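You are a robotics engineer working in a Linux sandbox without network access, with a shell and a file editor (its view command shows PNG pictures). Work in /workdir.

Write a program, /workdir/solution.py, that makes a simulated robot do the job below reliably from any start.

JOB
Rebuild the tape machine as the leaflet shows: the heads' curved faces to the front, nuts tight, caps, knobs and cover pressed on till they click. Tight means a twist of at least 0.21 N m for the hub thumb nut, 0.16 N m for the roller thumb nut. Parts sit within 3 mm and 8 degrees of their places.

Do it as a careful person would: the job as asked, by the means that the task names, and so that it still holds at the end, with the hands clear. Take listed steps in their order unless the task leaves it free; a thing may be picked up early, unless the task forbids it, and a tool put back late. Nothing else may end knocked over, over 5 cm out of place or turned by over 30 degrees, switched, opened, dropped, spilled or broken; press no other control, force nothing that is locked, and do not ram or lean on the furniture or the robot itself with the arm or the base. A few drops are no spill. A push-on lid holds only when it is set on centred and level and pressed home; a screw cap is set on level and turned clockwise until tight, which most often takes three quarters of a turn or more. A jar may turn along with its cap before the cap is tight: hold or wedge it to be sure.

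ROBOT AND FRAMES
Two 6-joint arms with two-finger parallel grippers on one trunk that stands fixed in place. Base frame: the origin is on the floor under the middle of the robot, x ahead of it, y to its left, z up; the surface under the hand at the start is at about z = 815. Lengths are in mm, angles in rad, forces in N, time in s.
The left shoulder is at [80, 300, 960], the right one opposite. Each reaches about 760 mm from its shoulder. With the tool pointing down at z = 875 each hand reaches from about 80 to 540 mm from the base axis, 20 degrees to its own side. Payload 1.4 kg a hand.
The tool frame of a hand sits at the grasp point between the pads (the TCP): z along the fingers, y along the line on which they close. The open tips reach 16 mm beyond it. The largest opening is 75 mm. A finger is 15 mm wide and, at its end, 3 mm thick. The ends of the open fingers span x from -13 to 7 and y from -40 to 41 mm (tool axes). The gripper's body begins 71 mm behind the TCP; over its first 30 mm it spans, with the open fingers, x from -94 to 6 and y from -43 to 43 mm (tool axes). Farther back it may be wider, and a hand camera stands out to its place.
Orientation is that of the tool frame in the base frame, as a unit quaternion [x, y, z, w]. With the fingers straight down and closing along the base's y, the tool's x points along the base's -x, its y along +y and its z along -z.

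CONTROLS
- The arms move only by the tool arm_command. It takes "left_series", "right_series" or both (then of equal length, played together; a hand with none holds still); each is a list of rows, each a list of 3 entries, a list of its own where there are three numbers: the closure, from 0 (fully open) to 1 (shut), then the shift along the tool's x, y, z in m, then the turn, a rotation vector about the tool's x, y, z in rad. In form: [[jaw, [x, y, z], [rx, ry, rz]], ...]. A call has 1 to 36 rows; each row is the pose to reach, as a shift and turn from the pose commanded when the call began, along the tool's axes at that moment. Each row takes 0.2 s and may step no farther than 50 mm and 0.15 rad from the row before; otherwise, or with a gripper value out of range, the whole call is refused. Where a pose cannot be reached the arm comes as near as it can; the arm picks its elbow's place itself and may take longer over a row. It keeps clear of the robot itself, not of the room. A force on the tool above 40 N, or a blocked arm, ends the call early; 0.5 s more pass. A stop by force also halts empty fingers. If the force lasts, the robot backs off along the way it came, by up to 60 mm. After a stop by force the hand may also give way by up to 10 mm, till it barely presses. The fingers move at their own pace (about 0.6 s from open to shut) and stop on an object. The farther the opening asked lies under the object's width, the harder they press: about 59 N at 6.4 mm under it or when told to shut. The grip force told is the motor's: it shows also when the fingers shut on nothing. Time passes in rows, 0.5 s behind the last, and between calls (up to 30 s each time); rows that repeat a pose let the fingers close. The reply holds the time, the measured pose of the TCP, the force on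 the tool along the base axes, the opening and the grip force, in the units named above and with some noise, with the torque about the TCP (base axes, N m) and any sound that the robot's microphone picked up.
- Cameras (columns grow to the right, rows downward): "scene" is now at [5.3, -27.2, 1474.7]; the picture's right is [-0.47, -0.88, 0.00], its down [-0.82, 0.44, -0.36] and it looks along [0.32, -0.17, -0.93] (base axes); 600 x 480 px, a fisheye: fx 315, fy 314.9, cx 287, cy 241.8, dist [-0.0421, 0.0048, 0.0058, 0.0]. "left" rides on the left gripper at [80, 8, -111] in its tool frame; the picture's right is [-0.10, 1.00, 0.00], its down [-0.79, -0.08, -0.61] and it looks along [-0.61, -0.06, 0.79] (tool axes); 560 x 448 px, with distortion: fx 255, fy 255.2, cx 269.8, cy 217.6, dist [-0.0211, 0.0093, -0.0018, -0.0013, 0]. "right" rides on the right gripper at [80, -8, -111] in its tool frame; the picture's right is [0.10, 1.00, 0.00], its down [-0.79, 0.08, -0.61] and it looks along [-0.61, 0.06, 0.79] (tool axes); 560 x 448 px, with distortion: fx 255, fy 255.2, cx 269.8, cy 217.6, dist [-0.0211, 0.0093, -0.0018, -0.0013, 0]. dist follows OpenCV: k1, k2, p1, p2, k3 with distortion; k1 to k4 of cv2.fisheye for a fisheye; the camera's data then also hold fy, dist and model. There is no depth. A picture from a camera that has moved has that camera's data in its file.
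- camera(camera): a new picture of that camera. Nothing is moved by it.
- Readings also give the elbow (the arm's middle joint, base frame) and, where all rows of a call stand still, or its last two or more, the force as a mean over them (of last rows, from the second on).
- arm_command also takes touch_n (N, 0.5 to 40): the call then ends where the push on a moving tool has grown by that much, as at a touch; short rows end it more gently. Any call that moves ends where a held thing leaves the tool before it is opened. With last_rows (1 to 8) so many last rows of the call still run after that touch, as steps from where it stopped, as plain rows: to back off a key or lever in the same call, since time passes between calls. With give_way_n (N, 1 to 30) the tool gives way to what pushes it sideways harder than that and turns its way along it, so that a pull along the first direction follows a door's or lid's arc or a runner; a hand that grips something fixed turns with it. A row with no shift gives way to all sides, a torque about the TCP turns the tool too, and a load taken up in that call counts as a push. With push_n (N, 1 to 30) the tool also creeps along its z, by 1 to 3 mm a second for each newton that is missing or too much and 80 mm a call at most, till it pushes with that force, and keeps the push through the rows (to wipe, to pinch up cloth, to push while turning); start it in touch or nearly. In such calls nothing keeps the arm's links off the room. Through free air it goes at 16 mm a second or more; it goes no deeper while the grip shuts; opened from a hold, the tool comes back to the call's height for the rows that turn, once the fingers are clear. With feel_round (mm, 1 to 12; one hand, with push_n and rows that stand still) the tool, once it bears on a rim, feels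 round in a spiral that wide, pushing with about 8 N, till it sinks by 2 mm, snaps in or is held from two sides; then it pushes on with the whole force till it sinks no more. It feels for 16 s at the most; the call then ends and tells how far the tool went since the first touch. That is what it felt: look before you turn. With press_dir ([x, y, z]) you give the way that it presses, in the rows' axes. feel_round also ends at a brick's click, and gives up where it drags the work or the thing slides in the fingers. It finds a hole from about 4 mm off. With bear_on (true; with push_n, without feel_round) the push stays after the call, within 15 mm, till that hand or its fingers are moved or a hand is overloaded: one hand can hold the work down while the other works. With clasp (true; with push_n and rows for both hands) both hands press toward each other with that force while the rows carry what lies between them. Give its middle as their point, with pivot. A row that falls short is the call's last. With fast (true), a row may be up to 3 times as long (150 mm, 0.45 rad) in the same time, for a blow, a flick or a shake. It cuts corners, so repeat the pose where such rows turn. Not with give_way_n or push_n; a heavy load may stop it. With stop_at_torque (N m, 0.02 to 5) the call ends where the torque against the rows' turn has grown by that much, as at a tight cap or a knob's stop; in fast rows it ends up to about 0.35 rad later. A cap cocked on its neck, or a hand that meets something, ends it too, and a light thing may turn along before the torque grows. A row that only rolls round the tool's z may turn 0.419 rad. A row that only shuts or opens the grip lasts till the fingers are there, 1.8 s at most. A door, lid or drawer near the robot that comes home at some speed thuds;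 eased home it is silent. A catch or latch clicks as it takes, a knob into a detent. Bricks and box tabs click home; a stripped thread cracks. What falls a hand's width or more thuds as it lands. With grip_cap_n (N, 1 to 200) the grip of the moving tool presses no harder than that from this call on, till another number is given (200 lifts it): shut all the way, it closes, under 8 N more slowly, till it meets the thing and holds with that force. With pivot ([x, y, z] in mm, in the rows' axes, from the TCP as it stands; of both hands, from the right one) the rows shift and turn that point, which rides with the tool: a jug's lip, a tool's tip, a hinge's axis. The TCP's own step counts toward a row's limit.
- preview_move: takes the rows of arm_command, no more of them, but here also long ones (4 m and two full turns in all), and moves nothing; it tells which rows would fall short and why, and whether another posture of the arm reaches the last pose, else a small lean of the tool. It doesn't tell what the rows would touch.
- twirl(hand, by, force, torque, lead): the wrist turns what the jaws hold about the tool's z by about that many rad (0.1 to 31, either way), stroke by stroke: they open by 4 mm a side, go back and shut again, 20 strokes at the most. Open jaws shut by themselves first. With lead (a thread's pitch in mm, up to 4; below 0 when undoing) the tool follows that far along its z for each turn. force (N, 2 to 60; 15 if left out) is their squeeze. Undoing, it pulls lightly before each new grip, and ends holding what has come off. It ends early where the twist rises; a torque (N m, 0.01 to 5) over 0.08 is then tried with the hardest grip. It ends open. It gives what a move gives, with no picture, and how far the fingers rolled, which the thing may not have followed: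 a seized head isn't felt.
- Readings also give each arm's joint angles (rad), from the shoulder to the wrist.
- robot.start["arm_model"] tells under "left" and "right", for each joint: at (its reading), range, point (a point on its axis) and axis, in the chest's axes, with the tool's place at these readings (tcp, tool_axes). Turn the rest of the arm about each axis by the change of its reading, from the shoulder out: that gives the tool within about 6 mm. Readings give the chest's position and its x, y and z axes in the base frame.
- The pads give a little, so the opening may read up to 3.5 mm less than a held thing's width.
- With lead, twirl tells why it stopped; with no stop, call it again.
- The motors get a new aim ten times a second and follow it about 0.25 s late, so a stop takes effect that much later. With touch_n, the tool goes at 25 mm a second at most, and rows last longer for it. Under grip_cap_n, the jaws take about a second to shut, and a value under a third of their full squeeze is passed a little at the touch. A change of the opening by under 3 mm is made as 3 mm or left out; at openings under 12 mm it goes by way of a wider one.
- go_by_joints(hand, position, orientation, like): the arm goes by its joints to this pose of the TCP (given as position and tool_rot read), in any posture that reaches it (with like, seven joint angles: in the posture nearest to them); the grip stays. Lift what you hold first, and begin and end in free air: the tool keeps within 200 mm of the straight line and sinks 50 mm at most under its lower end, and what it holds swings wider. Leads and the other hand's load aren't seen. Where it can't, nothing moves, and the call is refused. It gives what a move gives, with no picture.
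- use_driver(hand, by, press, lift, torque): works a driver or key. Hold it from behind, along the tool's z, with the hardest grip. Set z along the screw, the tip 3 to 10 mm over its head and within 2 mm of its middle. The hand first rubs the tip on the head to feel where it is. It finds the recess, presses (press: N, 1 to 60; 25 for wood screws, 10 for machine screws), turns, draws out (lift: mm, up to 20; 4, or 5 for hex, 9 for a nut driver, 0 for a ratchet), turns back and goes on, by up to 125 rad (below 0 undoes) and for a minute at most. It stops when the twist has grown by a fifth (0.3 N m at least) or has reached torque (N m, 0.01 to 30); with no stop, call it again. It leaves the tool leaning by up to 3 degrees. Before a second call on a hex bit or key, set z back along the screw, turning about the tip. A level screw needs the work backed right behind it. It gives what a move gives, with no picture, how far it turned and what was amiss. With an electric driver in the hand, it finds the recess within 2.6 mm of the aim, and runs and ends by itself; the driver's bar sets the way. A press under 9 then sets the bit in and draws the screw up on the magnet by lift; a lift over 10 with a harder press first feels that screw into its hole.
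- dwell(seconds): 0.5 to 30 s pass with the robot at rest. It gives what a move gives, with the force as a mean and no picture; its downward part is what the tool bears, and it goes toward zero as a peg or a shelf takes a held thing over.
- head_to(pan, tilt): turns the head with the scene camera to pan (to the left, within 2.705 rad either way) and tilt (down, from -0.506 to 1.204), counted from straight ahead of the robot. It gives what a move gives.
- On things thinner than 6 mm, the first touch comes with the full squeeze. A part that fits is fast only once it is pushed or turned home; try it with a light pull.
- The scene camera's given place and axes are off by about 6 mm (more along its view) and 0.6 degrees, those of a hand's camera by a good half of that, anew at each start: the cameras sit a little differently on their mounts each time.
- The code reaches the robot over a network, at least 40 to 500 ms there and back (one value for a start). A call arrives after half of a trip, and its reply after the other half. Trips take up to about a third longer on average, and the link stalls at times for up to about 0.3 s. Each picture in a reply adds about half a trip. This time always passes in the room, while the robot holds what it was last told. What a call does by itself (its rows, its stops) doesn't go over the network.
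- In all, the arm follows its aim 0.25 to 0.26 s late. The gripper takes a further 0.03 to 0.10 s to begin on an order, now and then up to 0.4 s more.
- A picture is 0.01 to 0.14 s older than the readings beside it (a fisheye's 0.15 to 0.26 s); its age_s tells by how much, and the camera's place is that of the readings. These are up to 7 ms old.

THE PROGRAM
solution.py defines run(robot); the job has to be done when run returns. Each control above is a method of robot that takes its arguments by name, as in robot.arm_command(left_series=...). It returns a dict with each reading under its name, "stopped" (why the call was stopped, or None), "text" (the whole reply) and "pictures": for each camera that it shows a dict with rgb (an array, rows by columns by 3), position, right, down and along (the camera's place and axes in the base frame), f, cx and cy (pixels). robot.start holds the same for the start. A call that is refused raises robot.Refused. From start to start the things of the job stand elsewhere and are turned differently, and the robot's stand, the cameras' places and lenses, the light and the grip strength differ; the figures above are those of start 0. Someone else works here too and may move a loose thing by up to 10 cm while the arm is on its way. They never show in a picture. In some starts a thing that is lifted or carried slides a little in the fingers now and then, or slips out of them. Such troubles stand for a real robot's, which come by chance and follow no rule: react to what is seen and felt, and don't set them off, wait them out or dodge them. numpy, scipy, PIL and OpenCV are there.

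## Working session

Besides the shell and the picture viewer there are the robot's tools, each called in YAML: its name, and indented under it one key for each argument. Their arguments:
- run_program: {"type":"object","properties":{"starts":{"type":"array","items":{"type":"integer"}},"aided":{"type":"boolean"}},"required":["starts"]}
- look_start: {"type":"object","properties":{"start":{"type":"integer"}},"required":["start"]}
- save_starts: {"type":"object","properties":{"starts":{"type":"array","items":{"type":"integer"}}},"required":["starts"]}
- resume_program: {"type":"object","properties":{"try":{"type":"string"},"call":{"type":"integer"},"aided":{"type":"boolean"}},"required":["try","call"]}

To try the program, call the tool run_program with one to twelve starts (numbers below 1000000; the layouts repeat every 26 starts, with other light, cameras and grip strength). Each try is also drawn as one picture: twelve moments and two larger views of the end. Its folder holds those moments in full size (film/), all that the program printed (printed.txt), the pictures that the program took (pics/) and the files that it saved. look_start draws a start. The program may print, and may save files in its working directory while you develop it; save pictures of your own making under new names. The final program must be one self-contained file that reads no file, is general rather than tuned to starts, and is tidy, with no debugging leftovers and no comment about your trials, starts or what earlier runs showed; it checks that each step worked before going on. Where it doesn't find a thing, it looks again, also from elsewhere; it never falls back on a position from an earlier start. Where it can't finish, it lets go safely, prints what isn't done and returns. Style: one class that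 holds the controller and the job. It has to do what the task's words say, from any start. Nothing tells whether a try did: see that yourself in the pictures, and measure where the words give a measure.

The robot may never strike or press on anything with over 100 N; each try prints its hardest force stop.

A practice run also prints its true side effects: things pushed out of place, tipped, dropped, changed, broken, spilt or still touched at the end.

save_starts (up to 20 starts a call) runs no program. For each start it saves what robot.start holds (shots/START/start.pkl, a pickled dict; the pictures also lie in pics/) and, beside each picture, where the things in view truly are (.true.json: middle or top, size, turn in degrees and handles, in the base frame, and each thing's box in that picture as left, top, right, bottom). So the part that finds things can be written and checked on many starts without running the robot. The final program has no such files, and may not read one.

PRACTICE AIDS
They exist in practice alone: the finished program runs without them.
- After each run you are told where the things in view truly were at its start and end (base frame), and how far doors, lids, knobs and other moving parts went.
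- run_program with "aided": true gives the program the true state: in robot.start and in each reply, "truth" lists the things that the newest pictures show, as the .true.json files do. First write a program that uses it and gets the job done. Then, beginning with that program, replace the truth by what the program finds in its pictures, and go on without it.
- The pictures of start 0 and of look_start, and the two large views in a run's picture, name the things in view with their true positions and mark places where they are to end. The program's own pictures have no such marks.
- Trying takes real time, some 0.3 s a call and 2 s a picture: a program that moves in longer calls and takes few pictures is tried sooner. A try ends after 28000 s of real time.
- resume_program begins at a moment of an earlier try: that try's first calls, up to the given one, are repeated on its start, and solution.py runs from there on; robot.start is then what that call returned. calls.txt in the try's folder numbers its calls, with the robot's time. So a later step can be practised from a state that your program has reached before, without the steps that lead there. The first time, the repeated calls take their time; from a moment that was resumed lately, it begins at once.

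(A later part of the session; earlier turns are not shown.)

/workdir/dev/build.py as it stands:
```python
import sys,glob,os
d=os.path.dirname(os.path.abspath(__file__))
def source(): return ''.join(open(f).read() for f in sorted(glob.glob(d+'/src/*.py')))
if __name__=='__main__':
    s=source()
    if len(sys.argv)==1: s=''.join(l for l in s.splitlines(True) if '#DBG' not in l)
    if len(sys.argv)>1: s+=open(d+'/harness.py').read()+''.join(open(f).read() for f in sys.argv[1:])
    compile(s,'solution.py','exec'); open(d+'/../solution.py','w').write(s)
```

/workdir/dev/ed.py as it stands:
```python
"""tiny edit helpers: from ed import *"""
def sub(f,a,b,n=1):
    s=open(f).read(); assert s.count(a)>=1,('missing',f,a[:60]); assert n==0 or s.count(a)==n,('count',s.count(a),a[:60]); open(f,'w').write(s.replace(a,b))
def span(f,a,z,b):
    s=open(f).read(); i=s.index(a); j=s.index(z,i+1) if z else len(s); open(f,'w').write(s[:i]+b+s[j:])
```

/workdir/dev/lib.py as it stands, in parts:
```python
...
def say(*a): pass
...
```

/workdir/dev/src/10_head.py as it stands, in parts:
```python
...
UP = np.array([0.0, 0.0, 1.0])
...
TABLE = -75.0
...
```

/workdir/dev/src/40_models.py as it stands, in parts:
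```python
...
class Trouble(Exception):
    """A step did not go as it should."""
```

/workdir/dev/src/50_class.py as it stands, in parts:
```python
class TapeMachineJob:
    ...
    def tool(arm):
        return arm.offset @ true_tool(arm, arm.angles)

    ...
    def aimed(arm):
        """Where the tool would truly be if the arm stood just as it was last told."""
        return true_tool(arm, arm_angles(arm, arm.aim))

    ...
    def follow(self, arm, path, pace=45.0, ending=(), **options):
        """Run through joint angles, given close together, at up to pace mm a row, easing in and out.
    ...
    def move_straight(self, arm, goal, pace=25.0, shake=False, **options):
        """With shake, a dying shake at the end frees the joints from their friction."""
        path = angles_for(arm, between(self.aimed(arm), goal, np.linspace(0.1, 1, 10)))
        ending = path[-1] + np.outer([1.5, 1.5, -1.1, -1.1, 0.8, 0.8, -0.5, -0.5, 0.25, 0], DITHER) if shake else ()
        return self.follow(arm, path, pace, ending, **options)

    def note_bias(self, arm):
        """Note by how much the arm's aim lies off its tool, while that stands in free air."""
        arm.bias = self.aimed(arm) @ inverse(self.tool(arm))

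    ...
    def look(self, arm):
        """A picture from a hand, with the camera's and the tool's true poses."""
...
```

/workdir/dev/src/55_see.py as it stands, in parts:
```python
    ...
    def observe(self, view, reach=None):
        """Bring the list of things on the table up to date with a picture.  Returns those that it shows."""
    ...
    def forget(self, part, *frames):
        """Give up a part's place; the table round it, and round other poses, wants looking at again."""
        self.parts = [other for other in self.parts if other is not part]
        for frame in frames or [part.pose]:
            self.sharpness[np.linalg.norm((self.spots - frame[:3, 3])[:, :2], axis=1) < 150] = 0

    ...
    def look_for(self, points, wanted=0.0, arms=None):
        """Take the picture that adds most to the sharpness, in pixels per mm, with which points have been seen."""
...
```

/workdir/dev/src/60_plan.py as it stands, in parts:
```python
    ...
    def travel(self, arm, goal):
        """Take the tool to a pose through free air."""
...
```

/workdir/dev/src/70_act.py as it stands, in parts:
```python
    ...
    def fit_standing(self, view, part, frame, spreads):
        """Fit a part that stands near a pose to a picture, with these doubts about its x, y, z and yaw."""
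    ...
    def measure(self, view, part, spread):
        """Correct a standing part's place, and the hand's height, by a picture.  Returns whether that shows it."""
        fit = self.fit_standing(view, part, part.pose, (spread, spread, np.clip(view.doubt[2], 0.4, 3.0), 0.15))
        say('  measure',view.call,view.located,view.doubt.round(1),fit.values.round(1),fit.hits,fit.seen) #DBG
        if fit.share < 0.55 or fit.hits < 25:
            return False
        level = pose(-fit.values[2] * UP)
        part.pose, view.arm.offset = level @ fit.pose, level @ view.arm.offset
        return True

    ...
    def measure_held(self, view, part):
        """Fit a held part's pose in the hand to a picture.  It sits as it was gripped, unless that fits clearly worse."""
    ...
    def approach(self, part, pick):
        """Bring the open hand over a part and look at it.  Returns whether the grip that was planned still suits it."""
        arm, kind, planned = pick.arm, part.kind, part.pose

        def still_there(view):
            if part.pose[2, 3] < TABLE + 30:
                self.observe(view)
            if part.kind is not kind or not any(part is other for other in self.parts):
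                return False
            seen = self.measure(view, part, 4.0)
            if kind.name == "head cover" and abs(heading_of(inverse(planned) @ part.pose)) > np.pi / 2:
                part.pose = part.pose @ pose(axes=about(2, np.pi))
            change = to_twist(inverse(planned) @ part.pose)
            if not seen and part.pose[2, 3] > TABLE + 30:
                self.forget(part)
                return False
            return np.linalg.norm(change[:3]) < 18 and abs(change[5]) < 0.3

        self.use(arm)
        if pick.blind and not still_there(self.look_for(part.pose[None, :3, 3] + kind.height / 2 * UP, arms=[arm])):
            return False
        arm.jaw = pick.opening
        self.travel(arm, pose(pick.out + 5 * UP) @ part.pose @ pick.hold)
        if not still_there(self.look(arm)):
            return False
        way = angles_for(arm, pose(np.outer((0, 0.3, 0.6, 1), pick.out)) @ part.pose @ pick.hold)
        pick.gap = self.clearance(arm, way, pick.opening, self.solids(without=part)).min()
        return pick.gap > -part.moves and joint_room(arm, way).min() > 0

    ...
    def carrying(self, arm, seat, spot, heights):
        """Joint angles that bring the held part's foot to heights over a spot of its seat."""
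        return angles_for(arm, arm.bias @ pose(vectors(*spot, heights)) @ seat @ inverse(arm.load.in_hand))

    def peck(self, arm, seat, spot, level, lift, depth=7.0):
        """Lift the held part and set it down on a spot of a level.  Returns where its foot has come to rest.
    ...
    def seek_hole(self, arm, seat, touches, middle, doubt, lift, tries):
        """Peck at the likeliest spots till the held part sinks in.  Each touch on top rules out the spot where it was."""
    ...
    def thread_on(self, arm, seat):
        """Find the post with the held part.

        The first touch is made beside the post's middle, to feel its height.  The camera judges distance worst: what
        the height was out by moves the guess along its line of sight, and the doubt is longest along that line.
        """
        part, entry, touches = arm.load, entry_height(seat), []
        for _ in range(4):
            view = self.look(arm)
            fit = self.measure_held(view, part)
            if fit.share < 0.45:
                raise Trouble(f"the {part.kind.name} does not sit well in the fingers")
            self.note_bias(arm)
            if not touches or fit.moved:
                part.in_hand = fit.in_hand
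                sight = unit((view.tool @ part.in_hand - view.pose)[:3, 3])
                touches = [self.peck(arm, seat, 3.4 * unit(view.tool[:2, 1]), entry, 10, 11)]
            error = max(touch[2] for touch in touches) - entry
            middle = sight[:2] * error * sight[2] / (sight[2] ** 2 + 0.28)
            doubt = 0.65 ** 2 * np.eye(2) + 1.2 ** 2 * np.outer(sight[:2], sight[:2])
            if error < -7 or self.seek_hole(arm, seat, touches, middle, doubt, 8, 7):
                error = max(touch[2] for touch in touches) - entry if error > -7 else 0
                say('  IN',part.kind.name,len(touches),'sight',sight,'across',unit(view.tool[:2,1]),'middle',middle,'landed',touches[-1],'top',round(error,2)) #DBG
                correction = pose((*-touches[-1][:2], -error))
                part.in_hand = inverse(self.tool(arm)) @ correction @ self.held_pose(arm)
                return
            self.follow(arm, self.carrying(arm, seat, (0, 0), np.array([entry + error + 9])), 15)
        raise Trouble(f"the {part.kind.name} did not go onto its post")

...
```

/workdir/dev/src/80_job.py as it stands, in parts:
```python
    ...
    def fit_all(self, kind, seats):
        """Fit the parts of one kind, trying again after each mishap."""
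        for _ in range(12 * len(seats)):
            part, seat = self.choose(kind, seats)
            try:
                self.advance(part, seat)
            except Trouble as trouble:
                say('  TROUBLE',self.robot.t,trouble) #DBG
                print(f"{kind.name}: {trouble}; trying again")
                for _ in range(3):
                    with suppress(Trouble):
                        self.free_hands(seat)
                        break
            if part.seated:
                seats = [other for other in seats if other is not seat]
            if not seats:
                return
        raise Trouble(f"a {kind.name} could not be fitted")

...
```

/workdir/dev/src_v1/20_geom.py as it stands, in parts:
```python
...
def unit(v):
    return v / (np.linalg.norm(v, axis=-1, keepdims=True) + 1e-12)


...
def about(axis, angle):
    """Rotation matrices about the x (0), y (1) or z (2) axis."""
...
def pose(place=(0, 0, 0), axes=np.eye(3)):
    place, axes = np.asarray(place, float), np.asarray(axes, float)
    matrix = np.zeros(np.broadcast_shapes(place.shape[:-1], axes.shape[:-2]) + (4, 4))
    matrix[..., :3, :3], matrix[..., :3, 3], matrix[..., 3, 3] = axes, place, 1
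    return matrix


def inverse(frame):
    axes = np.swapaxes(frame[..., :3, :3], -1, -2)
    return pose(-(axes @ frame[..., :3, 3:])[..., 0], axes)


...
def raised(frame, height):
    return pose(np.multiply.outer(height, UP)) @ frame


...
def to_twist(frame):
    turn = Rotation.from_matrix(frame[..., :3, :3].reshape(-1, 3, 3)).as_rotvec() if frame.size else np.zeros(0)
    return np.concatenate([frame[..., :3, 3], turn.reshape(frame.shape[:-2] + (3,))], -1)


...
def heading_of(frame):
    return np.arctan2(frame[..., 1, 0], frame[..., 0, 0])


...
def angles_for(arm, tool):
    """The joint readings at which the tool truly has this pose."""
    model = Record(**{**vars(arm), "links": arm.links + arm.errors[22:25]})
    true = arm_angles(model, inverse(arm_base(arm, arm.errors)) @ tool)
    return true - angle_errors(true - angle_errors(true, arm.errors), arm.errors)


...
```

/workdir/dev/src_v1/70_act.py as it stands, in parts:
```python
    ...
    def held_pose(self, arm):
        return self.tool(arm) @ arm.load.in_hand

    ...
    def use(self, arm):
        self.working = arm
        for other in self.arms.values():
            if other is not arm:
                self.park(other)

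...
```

```bash
cd /workdir/dev; cat > p.py <<'EOF'
from ed import *
f='src/70_act.py'
sub(f,'''        fit = self.fit_standing(view, part, part.pose, (spread, spread, np.clip(view.doubt[2], 0.4, 3.0), 0.15))
''','''        spreads = (spread, spread, np.clip(view.doubt[2], 0.4, 3.0), 0.15)
        turns = np.arange(12 if part.kind.box and spread > 3 else 1) * np.pi / 6
        fit = max((self.fit_standing(view, part, part.pose @ pose(axes=about(2, turn)), spreads) for turn in turns),
                  key=lambda fit: fit.hits * fit.share)
''')
span(f,'''        def still_there(view):''','''        way = angles_for(arm, pose(np.outer((0, 0.3''','''        def shows(view):
            coloured = part.pose[2, 3] < TABLE + 30 and any(part is other for other in self.observe(view))
            return any(part is other for other in self.parts) and (self.measure(view, part, 4.0) or coloured)

        def inspect():
            for _ in range(2):
                if any(part is other for other in self.parts) and shows(
                        self.look_for(part.pose[None, :3, 3] + kind.height / 2 * UP, arms=[arm])):
                    return True
            self.forget(part)
            return False

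        def unchanged():
            if kind.name == "head cover" and abs(heading_of(inverse(planned) @ part.pose)) > np.pi / 2:
                part.pose = part.pose @ pose(axes=about(2, np.pi))
            change = to_twist(inverse(planned) @ part.pose)
            return part.kind is kind and np.linalg.norm(change[:3]) < 18 and abs(change[5]) < 0.3

        self.use(arm)
        if pick.blind and not (inspect() and unchanged()):
            return False
        arm.jaw = pick.opening
        self.travel(arm, pose(pick.out + 5 * UP) @ part.pose @ pick.hold)
        if not shows(self.look(arm)) and not pick.blind:
            if not (inspect() and unchanged()):
                return False
            arm.jaw = pick.opening
            self.travel(arm, pose(pick.out + 5 * UP) @ part.pose @ pick.hold)
            self.look(arm)
        if not (any(part is other for other in self.parts) and unchanged()):
            return False
''')
span(f,'''        for _ in range(4):
            view = self.look(arm)
            fit = self.measure_held''','''        raise Trouble(f"the {part.kind.name} did not go onto''','''        for side in (1, -1, 1, -1):
            view = self.look(arm)
            fit = self.measure_held(view, part)
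            if fit.share < 0.45:
                raise Trouble(f"the {part.kind.name} does not sit well in the fingers")
            self.note_bias(arm)
            if not touches or fit.moved:
                part.in_hand = fit.in_hand
                sight = unit((view.tool @ part.in_hand - view.pose)[:3, 3])
                touches = [self.peck(arm, seat, 3.4 * side * unit(view.tool[:2, 1]), entry, 10, 11)]
            error = max(touch[2] for touch in touches) - entry
            middle = sight[:2] * error * sight[2] / (sight[2] ** 2 + 0.28)
            doubt = 0.65 ** 2 * np.eye(2) + 1.2 ** 2 * np.outer(sight[:2], sight[:2])
            if error < -7:
                touches, error = [], 0
            elif self.seek_hole(arm, seat, touches, middle, doubt, 8, 7):
                error = max(touch[2] for touch in touches) - entry
                say('  IN',part.kind.name,len(touches),'sight',sight,'across',unit(view.tool[:2,1]),'middle',middle,'landed',touches[-1],'top',round(error,2)) #DBG
                correction = pose((*-touches[-1][:2], -error))
                part.in_hand = inverse(self.tool(arm)) @ correction @ self.held_pose(arm)
                return
            self.move_straight(arm, raised(self.aimed(arm), entry + error + 9 - (self.aimed(arm) @ part.in_hand - seat)[2, 3]), 15, wait=False)
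            self.follow(arm, self.carrying(arm, seat, (0, 0), np.array([entry + error + 9])), 15)
''')
sub('src/80_job.py','range(12 * len(seats))','range(20 * len(seats))')
EOF
python3 p.py && export OMP_NUM_THREADS=1 && (python3 fake.py -e sm 1 & python3 fake.py -e sm 17; wait)
```

```text
17 201s sim 1066s calls 302 pics 113 bad [] bumps 1 ['-2@660'] troubles 0 changed 1 search 1 []
1 257s sim 1294s calls 388 pics 134 bad [] bumps 2 ['-2@907', '-2@907'] troubles 1 changed 3 search 1 []
```

```bash
cd /workdir/dev; python3 build.py aid.py e8.py; du -sh /workdir/runs
```

```text
925M	/workdir/runs
```

run_program:
  starts: [0,1,3,4,5,7,8,11,12,13,14,15]
  aided: true

```text
start 0: the program ran to its end; ended at 1597 s after 647 calls; force stops 0; side effects: none; picture: runs/023_start0/film.png
truly, at the start (base frame, mm): reel table middle [605.0, 68.0, 747.0], turned -28.0 degrees; hub adaptor middle [612.0, -172.0, 753.0], turned 7.0 degrees; guide roller middle [621.0, 226.0, 750.0], turned 146.0 degrees; reel table middle [520.0, -666.0, 747.0], turned 110.0 degrees; guide roller middle [508.0, -557.0, 750.0], turned 87.0 degrees; erase head middle [471.0, 115.0, 751.0], turned -110.0 degrees; record head middle [407.0, 95.0, 751.0], turned -17.0 degrees; playback head middle [255.0, -28.0, 751.0], turned 125.0 degrees; capstan sleeve middle [319.0, 255.0, 752.0], turned 105.0 degrees; hub thumb nut middle [418.0, 0.0, 748.0], turned -101.0 degrees; roller cap middle [520.0, 131.0, 747.0], turned -78.0 degrees; level knob middle [468.0, 68.0, 750.0], turned -52.0 degrees; hub thumb nut middle [460.0, -453.0, 748.0], turned -87.0 degrees; roller cap middle [409.0, -516.0, 747.0], turned -104.0 degrees; level knob middle [307.0, -665.0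, 750.0], turned -102.0 degrees; head cover middle [284.0, -527.0, 757.0], turned -61.0 degrees
truly, at the end (base frame, mm): reel table middle [480.0, -113.0, 822.0], turned -50.0 degrees; hub adaptor middle [480.0, -113.0, 842.0], turned 13.0 degrees; guide roller middle [380.0, -73.0, 825.0], turned 109.0 degrees; reel table middle [480.0, -343.0, 822.0], turned 125.0 degrees; hub adaptor middle [480.0, -343.0, 842.0], turned 40.0 degrees; guide roller middle [380.0, -383.0, 825.0], turned 102.0 degrees; pinch roller middle [359.0, -322.0, 825.0], turned 44.0 degrees; hub thumb nut middle [480.0, -113.0, 863.0], turned 68.0 degrees; roller cap middle [380.0, -73.0, 843.0], turned -108.0 degrees; level knob middle [327.0, -103.0, 827.0], turned -105.0 degrees; hub thumb nut middle [480.0, -343.0, 863.0], turned -104.0 degrees; roller cap middle [380.0, -383.0, 843.0], turned -82.0 degrees; level knob middle [327.0, -158.0, 827.0], turned -11.0 degrees; head cover middle [385.0, -228.0, 832.0], turned 90.0 degrees; roller thumb nut middle [359.0, -322.0, 843.0], turned -3.0 degrees; tape machine deck record key middle [299.0, -369.0, 785.0], slid to -0.0 (shut 0.0, open 2.0)
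truly, parts that move: tape machine deck record key slides from 0 (shut) to 2 (open) mm: -0 at the start, -0 to -0 on the way, -0 at the end

start 1: the program ran to its end; ended at 1626 s after 637 calls; force stops 2, the hardest at 40 N; side effects: none; picture: runs/023_start1/film.png
truly, at the start (base frame, mm): reel table middle [314.0, 97.0, 747.0], turned 26.0 degrees; hub adaptor middle [698.0, 139.0, 753.0], turned -23.0 degrees; guide roller middle [342.0, -13.0, 750.0], turned -95.0 degrees; reel table middle [654.0, -186.0, 747.0], turned -106.0 degrees; hub adaptor middle [655.0, -320.0, 753.0], turned -74.0 degrees; guide roller middle [329.0, -713.0, 750.0], turned -53.0 degrees; erase head middle [414.0, 71.0, 751.0], turned -78.0 degrees; record head middle [300.0, -80.0, 751.0], turned -91.0 degrees; playback head middle [542.0, -44.0, 751.0], turned -84.0 degrees; capstan sleeve middle [533.0, 237.0, 752.0], turned 85.0 degrees; pinch roller middle [429.0, -526.0, 750.0], turned -41.0 degrees; hub thumb nut middle [418.0, -56.0, 748.0], turned -118.0 degrees; roller cap middle [521.0, 141.0, 747.0], turned -51.0 degrees; level knob middle [448.0, 167.0, 750.0], turned -7.0 degrees; hub thumb nut middle [616.0, -487.0, 748.0], turned -78.0 degrees; roller cap middle [540.0, -747.0, 747.0], turned 154.0 degrees
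truly, at the end (base frame, mm): reel table middle [530.0, -163.0, 822.0], turned -10.0 degrees; hub adaptor middle [698.0, 139.0, 753.0], turned -23.0 degrees; guide roller middle [430.0, -123.0, 825.0], turned -118.0 degrees; reel table middle [654.0, -186.0, 747.0], turned -106.0 degrees; hub adaptor middle [655.0, -320.0, 753.0], turned -74.0 degrees; guide roller middle [430.0, -434.0, 825.0], turned -8.0 degrees; pinch roller middle [409.0, -372.0, 825.0], turned 6.0 degrees; hub thumb nut middle [418.0, -56.0, 748.0], turned -118.0 degrees; roller cap middle [430.0, -123.0, 843.0], turned -82.0 degrees; level knob middle [377.0, -153.0, 827.0], turned -43.0 degrees; hub thumb nut middle [616.0, -487.0, 748.0], turned -78.0 degrees; roller cap middle [430.0, -433.0, 843.0], turned 175.0 degrees; level knob middle [377.0, -208.0, 827.0], turned 160.0 degrees; head cover middle [435.0, -278.0, 832.0], turned 90.0 degrees; roller thumb nut middle [409.0, -372.0, 843.0], turned -43.0 degrees; tape machine deck record key middle [349.0, -419.0, 785.0], slid to -0.0 (shut 0.0, open 2.0)
truly, parts that move: tape machine deck record key slides from 0 (shut) to 2 (open) mm: -0 at the start, -0 to -0 on the way, -0 at the end
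FAILED reel table a reel table could not be fitted

start 3: the program ran to its end; ended at 1702 s after 688 calls; force stops 0; side effects: tm hub nut is still touched; picture: runs/023_start3/film.png
truly, at the start (base frame, mm): reel table middle [501.0, 514.0, 747.0], turned 3.0 degrees; hub adaptor middle [662.0, 263.0, 753.0], turned 119.0 degrees; guide roller middle [618.0, 490.0, 750.0], turned -142.0 degrees; reel table middle [703.0, -210.0, 747.0], turned -161.0 degrees; hub adaptor middle [455.0, -236.0, 753.0], turned -22.0 degrees; guide roller middle [381.0, -121.0, 750.0], turned 100.0 degrees; erase head middle [358.0, 209.0, 751.0], turned -57.0 degrees; record head middle [378.0, 150.0, 751.0], turned 162.0 degrees; playback head middle [420.0, 251.0, 751.0], turned -92.0 degrees; pinch roller middle [378.0, -17.0, 750.0], turned 10.0 degrees; hub thumb nut middle [497.0, 326.0, 748.0], turned -59.0 degrees; roller cap middle [553.0, 303.0, 747.0], turned 7.0 degrees; level knob middle [457.0, 391.0, 750.0], turned -93.0 degrees; hub thumb nut middle [629.0, -269.0, 748.0], turned -65.0 degrees; roller cap middle [619.0, -451.0, 747.0], turned -90.0 degrees; level knob middle [563.0, -277.0, 750.0], turned -76.0 degrees
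truly, at the end (base frame, mm): reel table middle [580.0, 137.0, 822.0], turned -31.0 degrees; hub adaptor middle [580.0, 137.0, 842.0], turned 136.0 degrees; guide roller middle [480.0, 177.0, 825.0], turned 149.0 degrees; reel table middle [580.0, -93.0, 822.0], turned 168.0 degrees; hub adaptor middle [580.0, -93.0, 842.0], turned -7.0 degrees; guide roller middle [480.0, -133.0, 825.0], turned 123.0 degrees; erase head middle [483.0, 55.0, 831.0], turned -90.0 degrees; pinch roller middle [459.0, -72.0, 825.0], turned -35.0 degrees; hub thumb nut middle [580.0, 137.0, 870.0], turned -74.0 degrees; roller cap middle [480.0, 177.0, 843.0], turned 0.0 degrees; hub thumb nut middle [629.0, -269.0, 748.0], turned -65.0 degrees; roller cap middle [480.0, -133.0, 843.0], turned -44.0 degrees; level knob middle [563.0, -277.0, 750.0], turned -76.0 degrees; head cover middle [485.0, 22.0, 832.0], turned -90.0 degrees; roller thumb nut middle [459.0, -72.0, 843.0], turned -51.0 degrees; leaflet middle [866.0, 52.0, 873.0], turned -86.0 degrees

start 4: the program ran to its end; ended at 1705 s after 656 calls; force stops 0; side effects: none; picture: runs/023_start4/film.png
truly, at the start (base frame, mm): hub adaptor middle [618.0, 500.0, 753.0], turned 119.0 degrees; guide roller middle [314.0, 125.0, 750.0], turned -7.0 degrees; reel table middle [583.0, -178.0, 747.0], turned -176.0 degrees; hub adaptor middle [509.0, -289.0, 753.0], turned 66.0 degrees; guide roller middle [300.0, -32.0, 750.0], turned 100.0 degrees; erase head middle [435.0, 377.0, 751.0], turned -74.0 degrees; record head middle [309.0, 350.0, 751.0], turned -115.0 degrees; playback head middle [413.0, 324.0, 751.0], turned -112.0 degrees; capstan sleeve middle [597.0, 340.0, 752.0], turned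 1.0 degrees; pinch roller middle [638.0, -286.0, 750.0], turned -150.0 degrees; hub thumb nut middle [535.0, 347.0, 748.0], turned 39.0 degrees; roller cap middle [355.0, 400.0, 747.0], turned -22.0 degrees; level knob middle [375.0, 444.0, 750.0], turned -69.0 degrees; hub thumb nut middle [385.0, -145.0, 748.0], turned -121.0 degrees; roller cap middle [390.0, -347.0, 747.0], turned 151.0 degrees; level knob middle [439.0, -378.0, 750.0], turned -80.0 degrees
truly, at the end (base frame, mm): reel table middle [530.0, 187.0, 822.0], turned -97.0 degrees; hub adaptor middle [530.0, 187.0, 842.0], turned 69.0 degrees; guide roller middle [430.0, 227.0, 825.0], turned 68.0 degrees; reel table middle [530.0, -43.0, 822.0], turned 133.0 degrees; hub adaptor middle [530.0, -43.0, 842.0], turned 96.0 degrees; guide roller middle [430.0, -83.0, 825.0], turned 129.0 degrees; capstan sleeve middle [447.0, -16.0, 827.0], turned -29.0 degrees; pinch roller middle [409.0, -22.0, 825.0], turned -112.0 degrees; hub thumb nut middle [530.0, 187.0, 863.0], turned 9.0 degrees; roller cap middle [430.0, 227.0, 843.0], turned -52.0 degrees; level knob middle [375.0, 444.0, 750.0], turned -69.0 degrees; hub thumb nut middle [385.0, -145.0, 748.0], turned -121.0 degrees; roller cap middle [421.0, -107.0, 825.0], turned 76.0 degrees; level knob middle [439.0, -378.0, 750.0], turned -80.0 degrees; head cover middle [435.0, 72.0, 832.0], turned -90.0 degrees; roller thumb nut middle [409.0, -22.0, 843.0], turned -54.0 degrees
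FAILED roller cap no roller cap was found

start 5: the program ran to its end; ended at 1700 s after 700 calls; force stops 0; side effects: tm hub nut is still touched; picture: runs/023_start5/film.png
truly, at the start (base frame, mm): reel table middle [568.0, 401.0, 747.0], turned -30.0 degrees; hub adaptor middle [268.0, 631.0, 753.0], turned 153.0 degrees; guide roller middle [471.0, 645.0, 750.0], turned -2.0 degrees; reel table middle [548.0, -230.0, 747.0], turned 47.0 degrees; hub adaptor middle [270.0, 50.0, 753.0], turned 11.0 degrees; erase head middle [358.0, 484.0, 751.0], turned -103.0 degrees; record head middle [246.0, 303.0, 751.0], turned -150.0 degrees; playback head middle [308.0, 390.0, 751.0], turned -105.0 degrees; capstan sleeve middle [290.0, 560.0, 752.0], turned -124.0 degrees; pinch roller middle [446.0, -302.0, 750.0], turned 168.0 degrees; hub thumb nut middle [456.0, 393.0, 748.0], turned -100.0 degrees; roller cap middle [544.0, 481.0, 747.0], turned -94.0 degrees; level knob middle [422.0, 544.0, 750.0], turned -30.0 degrees; hub thumb nut middle [515.0, -105.0, 748.0], turned -83.0 degrees; roller cap middle [445.0, -228.0, 747.0], turned 136.0 degrees; level knob middle [370.0, -246.0, 750.0], turned -73.0 degrees
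truly, at the end (base frame, mm): reel table middle [479.0, 57.0, 822.0], turned 85.0 degrees; hub adaptor middle [480.0, 57.0, 842.0], turned 41.0 degrees; capstan sleeve middle [397.0, 84.0, 827.0], turned 162.0 degrees; pinch roller middle [359.0, 78.0, 825.0], turned -125.0 degrees; level knob middle [422.0, 544.0, 750.0], turned -30.0 degrees; hub thumb nut middle [480.0, 57.0, 866.0], turned 125.0 degrees; roller cap middle [445.0, -228.0, 747.0], turned 136.0 degrees; level knob middle [370.0, -246.0, 750.0], turned -73.0 degrees; head cover middle [385.0, 172.0, 832.0], turned 90.0 degrees; roller thumb nut middle [359.0, 78.0, 843.0], turned -90.0 degrees; leaflet middle [779.0, 297.0, 873.0], turned -83.0 degrees
truly, parts that move: tape machine deck record key slides from 0 (shut) to 2 (open) mm: -0 at the start, -0 to -0 on the way, -0 at the end; tape machine deck play key slides from 0 (shut) to 2 (open) mm: -0 at the start, -0 to -0 on the way, -0 at the end; tape machine deck stop key slides from 0 (shut) to 2 (open) mm: -0 at the start, -0 to -0 on the way, -0 at the end; tape machine deck rewind key slides from 0 (shut) to 2 (open) mm: -0 at the start, -0 to -0 on the way, -0 at the end
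FAILED guide roller no guide roller was found

start 7: the program ran to its end; ended at 1701 s after 701 calls; force stops 0; side effects: tm knob is still touched; picture: runs/023_start7/film.png
truly, at the start (base frame, mm): reel table middle [413.0, 434.0, 747.0], turned -91.0 degrees; hub adaptor middle [345.0, 336.0, 753.0], turned 177.0 degrees; guide roller middle [532.0, 297.0, 750.0], turned -1.0 degrees; reel table middle [668.0, -305.0, 747.0], turned -50.0 degrees; hub adaptor middle [672.0, -218.0, 753.0], turned 98.0 degrees; guide roller middle [326.0, -65.0, 750.0], turned 94.0 degrees; erase head middle [435.0, 286.0, 751.0], turned -165.0 degrees; record head middle [379.0, 274.0, 751.0], turned -56.0 degrees; playback head middle [302.0, 107.0, 751.0], turned -121.0 degrees; capstan sleeve middle [554.0, 449.0, 752.0], turned -89.0 degrees; pinch roller middle [475.0, -543.0, 750.0], turned -11.0 degrees; hub thumb nut middle [568.0, 246.0, 748.0], turned -162.0 degrees; roller cap middle [616.0, 352.0, 747.0], turned -83.0 degrees; level knob middle [503.0, 250.0, 750.0], turned -67.0 degrees; hub thumb nut middle [419.0, -255.0, 748.0], turned -68.0 degrees; roller cap middle [342.0, -489.0, 747.0], turned -128.0 degrees
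truly, at the end (base frame, mm): reel table middle [530.0, 87.0, 822.0], turned -136.0 degrees; hub adaptor middle [530.0, 87.0, 842.0], turned 146.0 degrees; guide roller middle [430.0, 127.0, 825.0], turned -31.0 degrees; guide roller middle [429.0, -183.0, 825.0], turned 34.0 degrees; pinch roller middle [409.0, -122.0, 825.0], turned 49.0 degrees; hub thumb nut middle [530.0, 87.0, 863.0], turned 166.0 degrees; roller cap middle [430.0, 127.0, 843.0], turned -121.0 degrees; level knob middle [377.0, 97.0, 827.0], turned -97.0 degrees; roller cap middle [430.0, -183.0, 843.0], turned -76.0 degrees; level knob middle [374.0, 41.0, 849.0], turned -55.0 degrees; head cover middle [435.0, -28.0, 832.0], turned -90.0 degrees; roller thumb nut middle [409.0, -122.0, 843.0], turned 25.0 degrees; tape machine deck rewind key middle [349.0, -73.0, 785.0], slid to -0.0 (shut 0.0, open 2.0); tape machine deck stop key middle [349.0, -105.0, 785.0], slid to -0.0 (shut 0.0, open 2.0); tape machine deck play key middle [349.0, -137.0, 785.0], slid to -0.0 (shut 0.0, open 2.0); tape machine deck record key middle [349.0, -169.0, 785.0], slid to -0.0 (shut 0.0, open 2.0)
truly, parts that move: tape machine deck rewind key slides from 0 (shut) to 2 (open) mm: -0 at the start, -0 to -0 on the way, -0 at the end; tape machine deck stop key slides from 0 (shut) to 2 (open) mm: -0 at the start, -0 to -0 on the way, -0 at the end; tape machine deck play key slides from 0 (shut) to 2 (open) mm: -0 at the start, -0 to -0 on the way, -0 at the end; tape machine deck record key slides from 0 (shut) to 2 (open) mm: -0 at the start, -0 to -0 on the way, -0 at the end

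start 8: the program ran to its end; ended at 1701 s after 767 calls; force stops 0; side effects: none; picture: runs/023_start8/film.png
truly, at the start (base frame, mm): reel table middle [309.0, 92.0, 747.0], turned 175.0 degrees; hub adaptor middle [591.0, 278.0, 753.0], turned 30.0 degrees; guide roller middle [681.0, 339.0, 750.0], turned -161.0 degrees; reel table middle [637.0, -298.0, 747.0], turned 12.0 degrees; hub adaptor middle [567.0, -398.0, 753.0], turned -90.0 degrees; guide roller middle [319.0, -51.0, 750.0], turned -74.0 degrees; erase head middle [421.0, 329.0, 751.0], turned 130.0 degrees; record head middle [330.0, 306.0, 751.0], turned -109.0 degrees; playback head middle [403.0, 270.0, 751.0], turned -115.0 degrees; capstan sleeve middle [598.0, 346.0, 752.0], turned -44.0 degrees; pinch roller middle [345.0, -393.0, 750.0], turned -45.0 degrees; hub thumb nut middle [488.0, 338.0, 748.0], turned -112.0 degrees; roller cap middle [596.0, 442.0, 747.0], turned -66.0 degrees; level knob middle [345.0, 409.0, 750.0], turned 150.0 degrees; hub thumb nut middle [473.0, -202.0, 748.0], turned -65.0 degrees; roller cap middle [452.0, -313.0, 747.0], turned 160.0 degrees
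truly, at the end (base frame, mm): reel table middle [530.0, 137.0, 822.0], turned 47.0 degrees; hub adaptor middle [530.0, 136.0, 842.0], turned 24.0 degrees; guide roller middle [431.0, 177.0, 825.0], turned -177.0 degrees; reel table middle [530.0, -93.0, 822.0], turned 20.0 degrees; hub adaptor middle [530.0, -93.0, 842.0], turned -53.0 degrees; guide roller middle [430.0, -134.0, 825.0], turned 98.0 degrees; erase head middle [432.0, 56.0, 831.0], turned -90.0 degrees; capstan sleeve middle [447.0, -66.0, 827.0], turned -109.0 degrees; pinch roller middle [409.0, -72.0, 825.0], turned 9.0 degrees; hub thumb nut middle [530.0, 137.0, 863.0], turned -151.0 degrees; roller cap middle [430.0, 177.0, 843.0], turned -110.0 degrees; level knob middle [377.0, 147.0, 827.0], turned 106.0 degrees; hub thumb nut middle [473.0, -202.0, 748.0], turned -65.0 degrees; roller cap middle [430.0, -133.0, 843.0], turned -171.0 degrees; level knob middle [538.0, -310.0, 750.0], turned -73.0 degrees; head cover middle [435.0, 22.0, 832.0], turned -90.0 degrees
FAILED hub thumb nut no hub thumb nut was found

start 11: the program ran to its end; ended at 1708 s after 748 calls; force stops 1, the hardest at 40 N; side effects: none; picture: runs/023_start11/film.png
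truly, at the start (base frame, mm): reel table middle [609.0, 82.0, 747.0], turned -127.0 degrees; hub adaptor middle [507.0, 495.0, 753.0], turned 86.0 degrees; guide roller middle [615.0, 236.0, 750.0], turned 136.0 degrees; reel table middle [565.0, -336.0, 747.0], turned -137.0 degrees; hub adaptor middle [525.0, -466.0, 753.0], turned 99.0 degrees; guide roller middle [394.0, -468.0, 750.0], turned 0.0 degrees; erase head middle [305.0, 238.0, 751.0], turned -79.0 degrees; record head middle [394.0, 335.0, 751.0], turned -41.0 degrees; playback head middle [238.0, 250.0, 751.0], turned -89.0 degrees; capstan sleeve middle [329.0, 380.0, 752.0], turned 131.0 degrees; pinch roller middle [599.0, -34.0, 750.0], turned 171.0 degrees; hub thumb nut middle [360.0, 253.0, 748.0], turned -102.0 degrees; roller cap middle [517.0, 382.0, 747.0], turned -116.0 degrees; level knob middle [349.0, 302.0, 750.0], turned -85.0 degrees; hub thumb nut middle [420.0, -243.0, 748.0], turned -75.0 degrees; roller cap middle [377.0, -383.0, 747.0], turned 165.0 degrees
truly, at the end (base frame, mm): reel table middle [621.0, 76.0, 747.0], turned -111.0 degrees; hub adaptor middle [507.0, 495.0, 753.0], turned 86.0 degrees; guide roller middle [380.0, 177.0, 825.0], turned 121.0 degrees; reel table middle [480.0, -93.0, 822.0], turned -98.0 degrees; hub adaptor middle [525.0, -466.0, 753.0], turned 99.0 degrees; guide roller middle [380.0, -134.0, 825.0], turned 52.0 degrees; capstan sleeve middle [397.0, -66.0, 827.0], turned 70.0 degrees; pinch roller middle [599.0, -34.0, 750.0], turned 171.0 degrees; hub thumb nut middle [360.0, 253.0, 748.0], turned -102.0 degrees; roller cap middle [380.0, 177.0, 843.0], turned -144.0 degrees; level knob middle [327.0, 147.0, 827.0], turned -115.0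 degrees; hub thumb nut middle [420.0, -243.0, 748.0], turned -75.0 degrees; roller cap middle [380.0, -133.0, 843.0], turned -158.0 degrees; level knob middle [424.0, -311.0, 750.0], turned 104.0 degrees; head cover middle [385.0, 22.0, 832.0], turned -90.0 degrees; roller thumb nut middle [482.0, -316.0, 748.0], turned -29.0 degrees
FAILED pinch roller a pinch roller could not be fitted
FAILED reel table a reel table could not be fitted

start 12: the program ran to its end; ended at 1702 s after 668 calls; force stops 0; side effects: none; picture: runs/023_start12/film.png
truly, at the start (base frame, mm): reel table middle [493.0, 375.0, 747.0], turned 57.0 degrees; hub adaptor middle [649.0, 175.0, 753.0], turned -111.0 degrees; guide roller middle [629.0, -32.0, 750.0], turned -158.0 degrees; reel table middle [621.0, -342.0, 747.0], turned 124.0 degrees; hub adaptor middle [280.0, -529.0, 753.0], turned -133.0 degrees; guide roller middle [638.0, -131.0, 750.0], turned 64.0 degrees; erase head middle [355.0, 247.0, 751.0], turned -8.0 degrees; record head middle [294.0, 196.0, 751.0], turned -146.0 degrees; playback head middle [391.0, 181.0, 751.0], turned -129.0 degrees; capstan sleeve middle [497.0, 175.0, 752.0], turned -121.0 degrees; pinch roller middle [263.0, -261.0, 750.0], turned 117.0 degrees; hub thumb nut middle [566.0, 143.0, 748.0], turned -102.0 degrees; roller cap middle [355.0, 334.0, 747.0], turned -33.0 degrees; level knob middle [488.0, 256.0, 750.0], turned -88.0 degrees; hub thumb nut middle [529.0, -336.0, 748.0], turned -5.0 degrees; roller cap middle [385.0, -479.0, 747.0], turned -136.0 degrees
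truly, at the end (base frame, mm): reel table middle [480.0, 36.0, 822.0], turned 11.0 degrees; hub adaptor middle [480.0, 37.0, 842.0], turned -133.0 degrees; guide roller middle [380.0, 77.0, 825.0], turned 179.0 degrees; reel table middle [480.0, -194.0, 822.0], turned 149.0 degrees; hub adaptor middle [480.0, -193.0, 842.0], turned -62.0 degrees; guide roller middle [380.0, -233.0, 825.0], turned 116.0 degrees; erase head middle [383.0, -44.0, 831.0], turned -89.0 degrees; playback head middle [383.0, -112.0, 831.0], turned -91.0 degrees; capstan sleeve middle [397.0, -166.0, 827.0], turned 173.0 degrees; pinch roller middle [359.0, -172.0, 825.0], turned 99.0 degrees; hub thumb nut middle [480.0, 37.0, 863.0], turned 20.0 degrees; roller cap middle [380.0, 77.0, 843.0], turned -85.0 degrees; level knob middle [488.0, 256.0, 750.0], turned -88.0 degrees; hub thumb nut middle [480.0, -193.0, 870.0], turned 2.0 degrees; roller cap middle [380.0, -233.0, 843.0], turned -98.0 degrees; level knob middle [428.0, -360.0, 750.0], turned -75.0 degrees

start 13: the program ran to its end; ended at 1450 s after 655 calls; force stops 1, the hardest at 49 N; side effects: none; picture: runs/023_start13/film.png
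truly, at the start (base frame, mm): reel table middle [724.0, 388.0, 747.0], turned 163.0 degrees; hub adaptor middle [271.0, 533.0, 753.0], turned -53.0 degrees; guide roller middle [249.0, 211.0, 750.0], turned 110.0 degrees; reel table middle [628.0, -258.0, 747.0], turned -72.0 degrees; hub adaptor middle [495.0, -254.0, 753.0], turned 9.0 degrees; guide roller middle [574.0, -186.0, 750.0], turned 71.0 degrees; erase head middle [249.0, 331.0, 751.0], turned -104.0 degrees; record head middle [356.0, 445.0, 751.0], turned -127.0 degrees; playback head middle [326.0, 362.0, 751.0], turned -143.0 degrees; capstan sleeve middle [270.0, 422.0, 752.0], turned 77.0 degrees; pinch roller middle [282.0, 50.0, 750.0], turned -105.0 degrees; hub thumb nut middle [433.0, 404.0, 748.0], turned -109.0 degrees; roller cap middle [480.0, 531.0, 747.0], turned -82.0 degrees; level knob middle [429.0, 497.0, 750.0], turned -100.0 degrees; hub thumb nut middle [480.0, -181.0, 748.0], turned -77.0 degrees; roller cap middle [364.0, -220.0, 747.0], turned -31.0 degrees
truly, at the end (base frame, mm): 
FAILED reel table no reel table was found

start 14: the program ran to its end; ended at 1567 s after 660 calls; force stops 1, the hardest at 41 N; side effects: none; picture: runs/023_start14/film.png
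truly, at the start (base frame, mm): reel table middle [701.0, 257.0, 747.0], turned 85.0 degrees; hub adaptor middle [401.0, 534.0, 753.0], turned -30.0 degrees; guide roller middle [382.0, 372.0, 750.0], turned 127.0 degrees; reel table middle [650.0, -159.0, 747.0], turned -112.0 degrees; hub adaptor middle [476.0, -487.0, 753.0], turned 9.0 degrees; guide roller middle [598.0, -334.0, 750.0], turned -125.0 degrees; erase head middle [457.0, 385.0, 751.0], turned -72.0 degrees; record head middle [302.0, 265.0, 751.0], turned -78.0 degrees; playback head middle [435.0, 300.0, 751.0], turned -73.0 degrees; capstan sleeve middle [391.0, 300.0, 752.0], turned 21.0 degrees; pinch roller middle [313.0, -4.0, 750.0], turned -124.0 degrees; roller cap middle [610.0, 449.0, 747.0], turned -121.0 degrees; level knob middle [423.0, 463.0, 750.0], turned -55.0 degrees; hub thumb nut middle [538.0, -240.0, 748.0], turned -110.0 degrees; roller cap middle [465.0, -229.0, 747.0], turned -37.0 degrees; level knob middle [316.0, -317.0, 750.0], turned -12.0 degrees
truly, at the end (base frame, mm): reel table middle [588.0, 105.0, 822.0], turned 63.0 degrees; hub adaptor middle [401.0, 534.0, 753.0], turned -30.0 degrees; guide roller middle [430.0, 177.0, 825.0], turned 97.0 degrees; reel table middle [530.0, -93.0, 822.0], turned -109.0 degrees; hub adaptor middle [476.0, -487.0, 753.0], turned 9.0 degrees; guide roller middle [430.0, -133.0, 825.0], turned -109.0 degrees; pinch roller middle [409.0, -72.0, 825.0], turned 114.0 degrees; hub thumb nut middle [524.0, 307.0, 748.0], turned 69.0 degrees; roller cap middle [430.0, 177.0, 843.0], turned -163.0 degrees; level knob middle [272.0, 254.0, 750.0], turned 113.0 degrees; hub thumb nut middle [538.0, -240.0, 748.0], turned -110.0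 degrees; roller cap middle [430.0, -133.0, 843.0], turned -20.0 degrees; level knob middle [377.0, 92.0, 827.0], turned 39.0 degrees; head cover middle [435.0, 22.0, 832.0], turned -90.0 degrees; roller thumb nut middle [409.0, -72.0, 843.0], turned -148.0 degrees
FAILED reel table no reel table was found
FAILED level knob no level knob was found

start 15: the program ran to its end; ended at 1429 s after 602 calls; force stops 0; side effects: none; picture: runs/023_start15/film.png
truly, at the start (base frame, mm): reel table middle [597.0, 113.0, 747.0], turned -162.0 degrees; hub adaptor middle [362.0, 515.0, 753.0], turned -156.0 degrees; guide roller middle [297.0, 415.0, 750.0], turned -66.0 degrees; reel table middle [614.0, -218.0, 747.0], turned 154.0 degrees; hub adaptor middle [473.0, -475.0, 753.0], turned -14.0 degrees; guide roller middle [516.0, -273.0, 750.0], turned 100.0 degrees; erase head middle [359.0, 345.0, 751.0], turned 26.0 degrees; record head middle [294.0, 296.0, 751.0], turned -57.0 degrees; playback head middle [261.0, 152.0, 751.0], turned -169.0 degrees; pinch roller middle [280.0, -68.0, 750.0], turned -24.0 degrees; hub thumb nut middle [524.0, 299.0, 748.0], turned -116.0 degrees; roller cap middle [505.0, 364.0, 747.0], turned -62.0 degrees; level knob middle [470.0, 284.0, 750.0], turned 88.0 degrees; hub thumb nut middle [418.0, -222.0, 748.0], turned -124.0 degrees; roller cap middle [349.0, -419.0, 747.0], turned -61.0 degrees; level knob middle [260.0, -362.0, 750.0], turned -64.0 degrees
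truly, at the end (base frame, mm): reel table middle [505.0, 101.0, 843.0], turned -111.0 degrees; hub adaptor middle [362.0, 515.0, 753.0], turned -156.0 degrees; guide roller middle [380.0, 177.0, 825.0], turned -112.0 degrees; reel table middle [480.0, -93.0, 822.0], turned 177.0 degrees; hub adaptor middle [473.0, -475.0, 753.0], turned -14.0 degrees; guide roller middle [380.0, -133.0, 825.0], turned 123.0 degrees; capstan sleeve middle [397.0, -66.0, 827.0], turned 144.0 degrees; pinch roller middle [359.0, -72.0, 825.0], turned 13.0 degrees; hub thumb nut middle [524.0, 299.0, 748.0], turned -116.0 degrees; roller cap middle [380.0, 177.0, 843.0], turned -93.0 degrees; level knob middle [327.0, 147.0, 827.0], turned 57.0 degrees; hub thumb nut middle [418.0, -222.0, 748.0], turned -124.0 degrees; roller cap middle [380.0, -133.0, 843.0], turned -8.0 degrees; level knob middle [327.0, 92.0, 827.0], turned 33.0 degrees; head cover middle [385.0, 22.0, 832.0], turned -90.0 degrees; roller thumb nut middle [359.0, -72.0, 843.0], turned 151.0 degrees
FAILED reel table no reel table was found
```

```bash
cd /workdir/dev; for n in 0 1 3 4 5 7 8 11 12 13 14 15; do echo "--- $n"; grep -h -e READY -e TROUBLE -e FAILED -e REAL -e SHORT ../runs/023_start$n/out.txt | cut -c1-150 | sed 's/  TROUBLE//; s/{.*}//' | awk '{k=$0; sub(/^ *[0-9.]+ /,"",k); if(k==p){c++}else{if(c)print "   x",c+1; c=0; print}; p=k}END{if(c)print "   x",c+1}'; done
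```

```text
--- 0
READY 72.9 0 EXTRA hub thumb nut[137  53]; EXTRA hub thumb nut[137   9]; EXTRA hub thumb nut[137  88]; EXTRA level knob[ 136 -110]; EXTRA level knob[1
 180.5 what the fingers met is not as wide as the playback head
 315.1 no hand can take hold of the capstan sleeve
   x 2
 785.7 the reel table did not go onto its post
 1278.0 no hand can take hold of the hub thumb nut
   x 2
 1545.2 no hand can take hold of the level knob
REAL 3224  cpu 160 sim 1596.8
--- 1
READY 82.7 1 off roller cap 16
 177.4 stopped in row 2 (right hand): the force on the tool passed its limit at 40 N (the readings are from after the stop); the commanded po
 199.0 stopped in row 3 (right hand): the force on the tool passed its limit at 40 N (the readings are from after the stop); the commanded po
 736.8 the guide roller did not go onto its post
   x 2
 1113.3 no hand can take hold of the reel table
   x 39
FAILED reel table a reel table could not be fitted
REAL 3126  cpu 227 sim 1625.4
--- 3
READY 67.2 3 
 170.0 the erase head did not go onto its post
 983.1 the guide roller did not go onto its post
   x 2
 1268.3 the roller cap did not go onto its post
 1628.8 the hub adaptor did not go onto its post
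REAL 3317  cpu 161 sim 1701.8
--- 4
READY 132.6 4 
 785.7 the roller cap is not seen on its post
FAILED roller cap no roller cap was found
 1054.5 stopped in row 10 (right hand): the held thing left the tool; the commanded pose is now the measured one
 1303.6 the hub adaptor did not go onto its post
REAL 3214  cpu 211 sim 1704.4
--- 5
READY 129.2 5 EXTRA hub thumb nut[138  33]; EXTRA hub thumb nut[138 130]; EXTRA hub thumb nut[138  73]
FAILED guide roller no guide roller was found
 1556.5 the hub thumb nut did not go onto its post
REAL 3277  cpu 227 sim 1700.3
--- 7
READY 62.6 7 
 371.3 the roller thumb nut did not go onto its post
 912.5 the reel table did not go onto its post
 1124.2 the hub adaptor did not go onto its post
REAL 3365  cpu 104 sim 1701.2
--- 8
READY 66.1 8 pinch roller->hub thumb nut; hub thumb nut->pinch roller; EXTRA head cover[187 123]; EXTRA reel table[ 131 -213]
 403.8 the capstan sleeve did not go onto its post
 664.6 no hand can take hold of the guide roller
 826.7 the roller cap did not go onto its post
 968.7 the reel table did not go onto its post
FAILED hub thumb nut no hub thumb nut was found
REAL 3351  cpu 200 sim 1701.0
--- 11
READY 77.5 11 EXTRA level knob[134 152]
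 165.7 the erase head did not go onto its post
 273.9 the fingers did not come down round the playback head
 317.9 the playback head does not sit well in the fingers
 399.7 no hand can take hold of the pinch roller
   x 19
FAILED pinch roller a pinch roller could not be fitted
 945.8 the reel table did not go onto its post
 971.7 stopped in row 7 (right hand): the held thing left the tool; the commanded pose is now the measured one
 1007.1 what the fingers met is not as wide as the reel table
   x 6
 1394.4 no hand can take hold of the reel table
   x 29
FAILED reel table a reel table could not be fitted
REAL 3115  cpu 325 sim 1707.4
--- 12
READY 69.4 12 MISS head cover[-134 -282]; EXTRA head cover[-141 -238]
 373.0 the pinch roller did not go onto its post
 977.1 the roller cap did not go onto its post
   x 2
 1490.2 no hand can take hold of the hub thumb nut
   x 2
 1594.9 the hub thumb nut did not go onto its post
 1634.4 what the fingers met is not as wide as the hub thumb nut
 1643.9 no hand can take hold of the hub thumb nut
REAL 3398  cpu 126 sim 1701.5
--- 13
READY 57.2 13 
 190.9 stopped in row 10 (right hand): the force on the tool passed its limit at 49 N (the readings are from after the stop); the commanded p
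 864.8 the reel table is not seen on its post
   x 2
FAILED reel table no reel table was found
 1321.4 the level knob did not go onto its post
 1341.1 no hand can take hold of the level knob
REAL 2887  cpu 207 sim 1449.3
--- 14
READY 87.2 14 
 884.9 the reel table did not go onto its post
 930.3 the reel table is not seen on its post
FAILED reel table no reel table was found
 1304.1 the level knob is not seen on its post
FAILED level knob no level knob was found
REAL 2928  cpu 230 sim 1567.0
--- 15
READY 76.5 15 EXTRA guide roller[-67 352]; EXTRA pinch roller[140 112]; EXTRA level knob[135  50]; EXTRA level knob[140 -21]; EXTRA level knob[137 -95
 287.4 what the fingers met is not as wide as the capstan sleeve
 475.7 the roller thumb nut did not go onto its post
 1009.5 the reel table is not seen on its post
FAILED reel table no reel table was found
 1350.8 no hand can take hold of the level knob
REAL 2779  cpu 185 sim 1428.5
```

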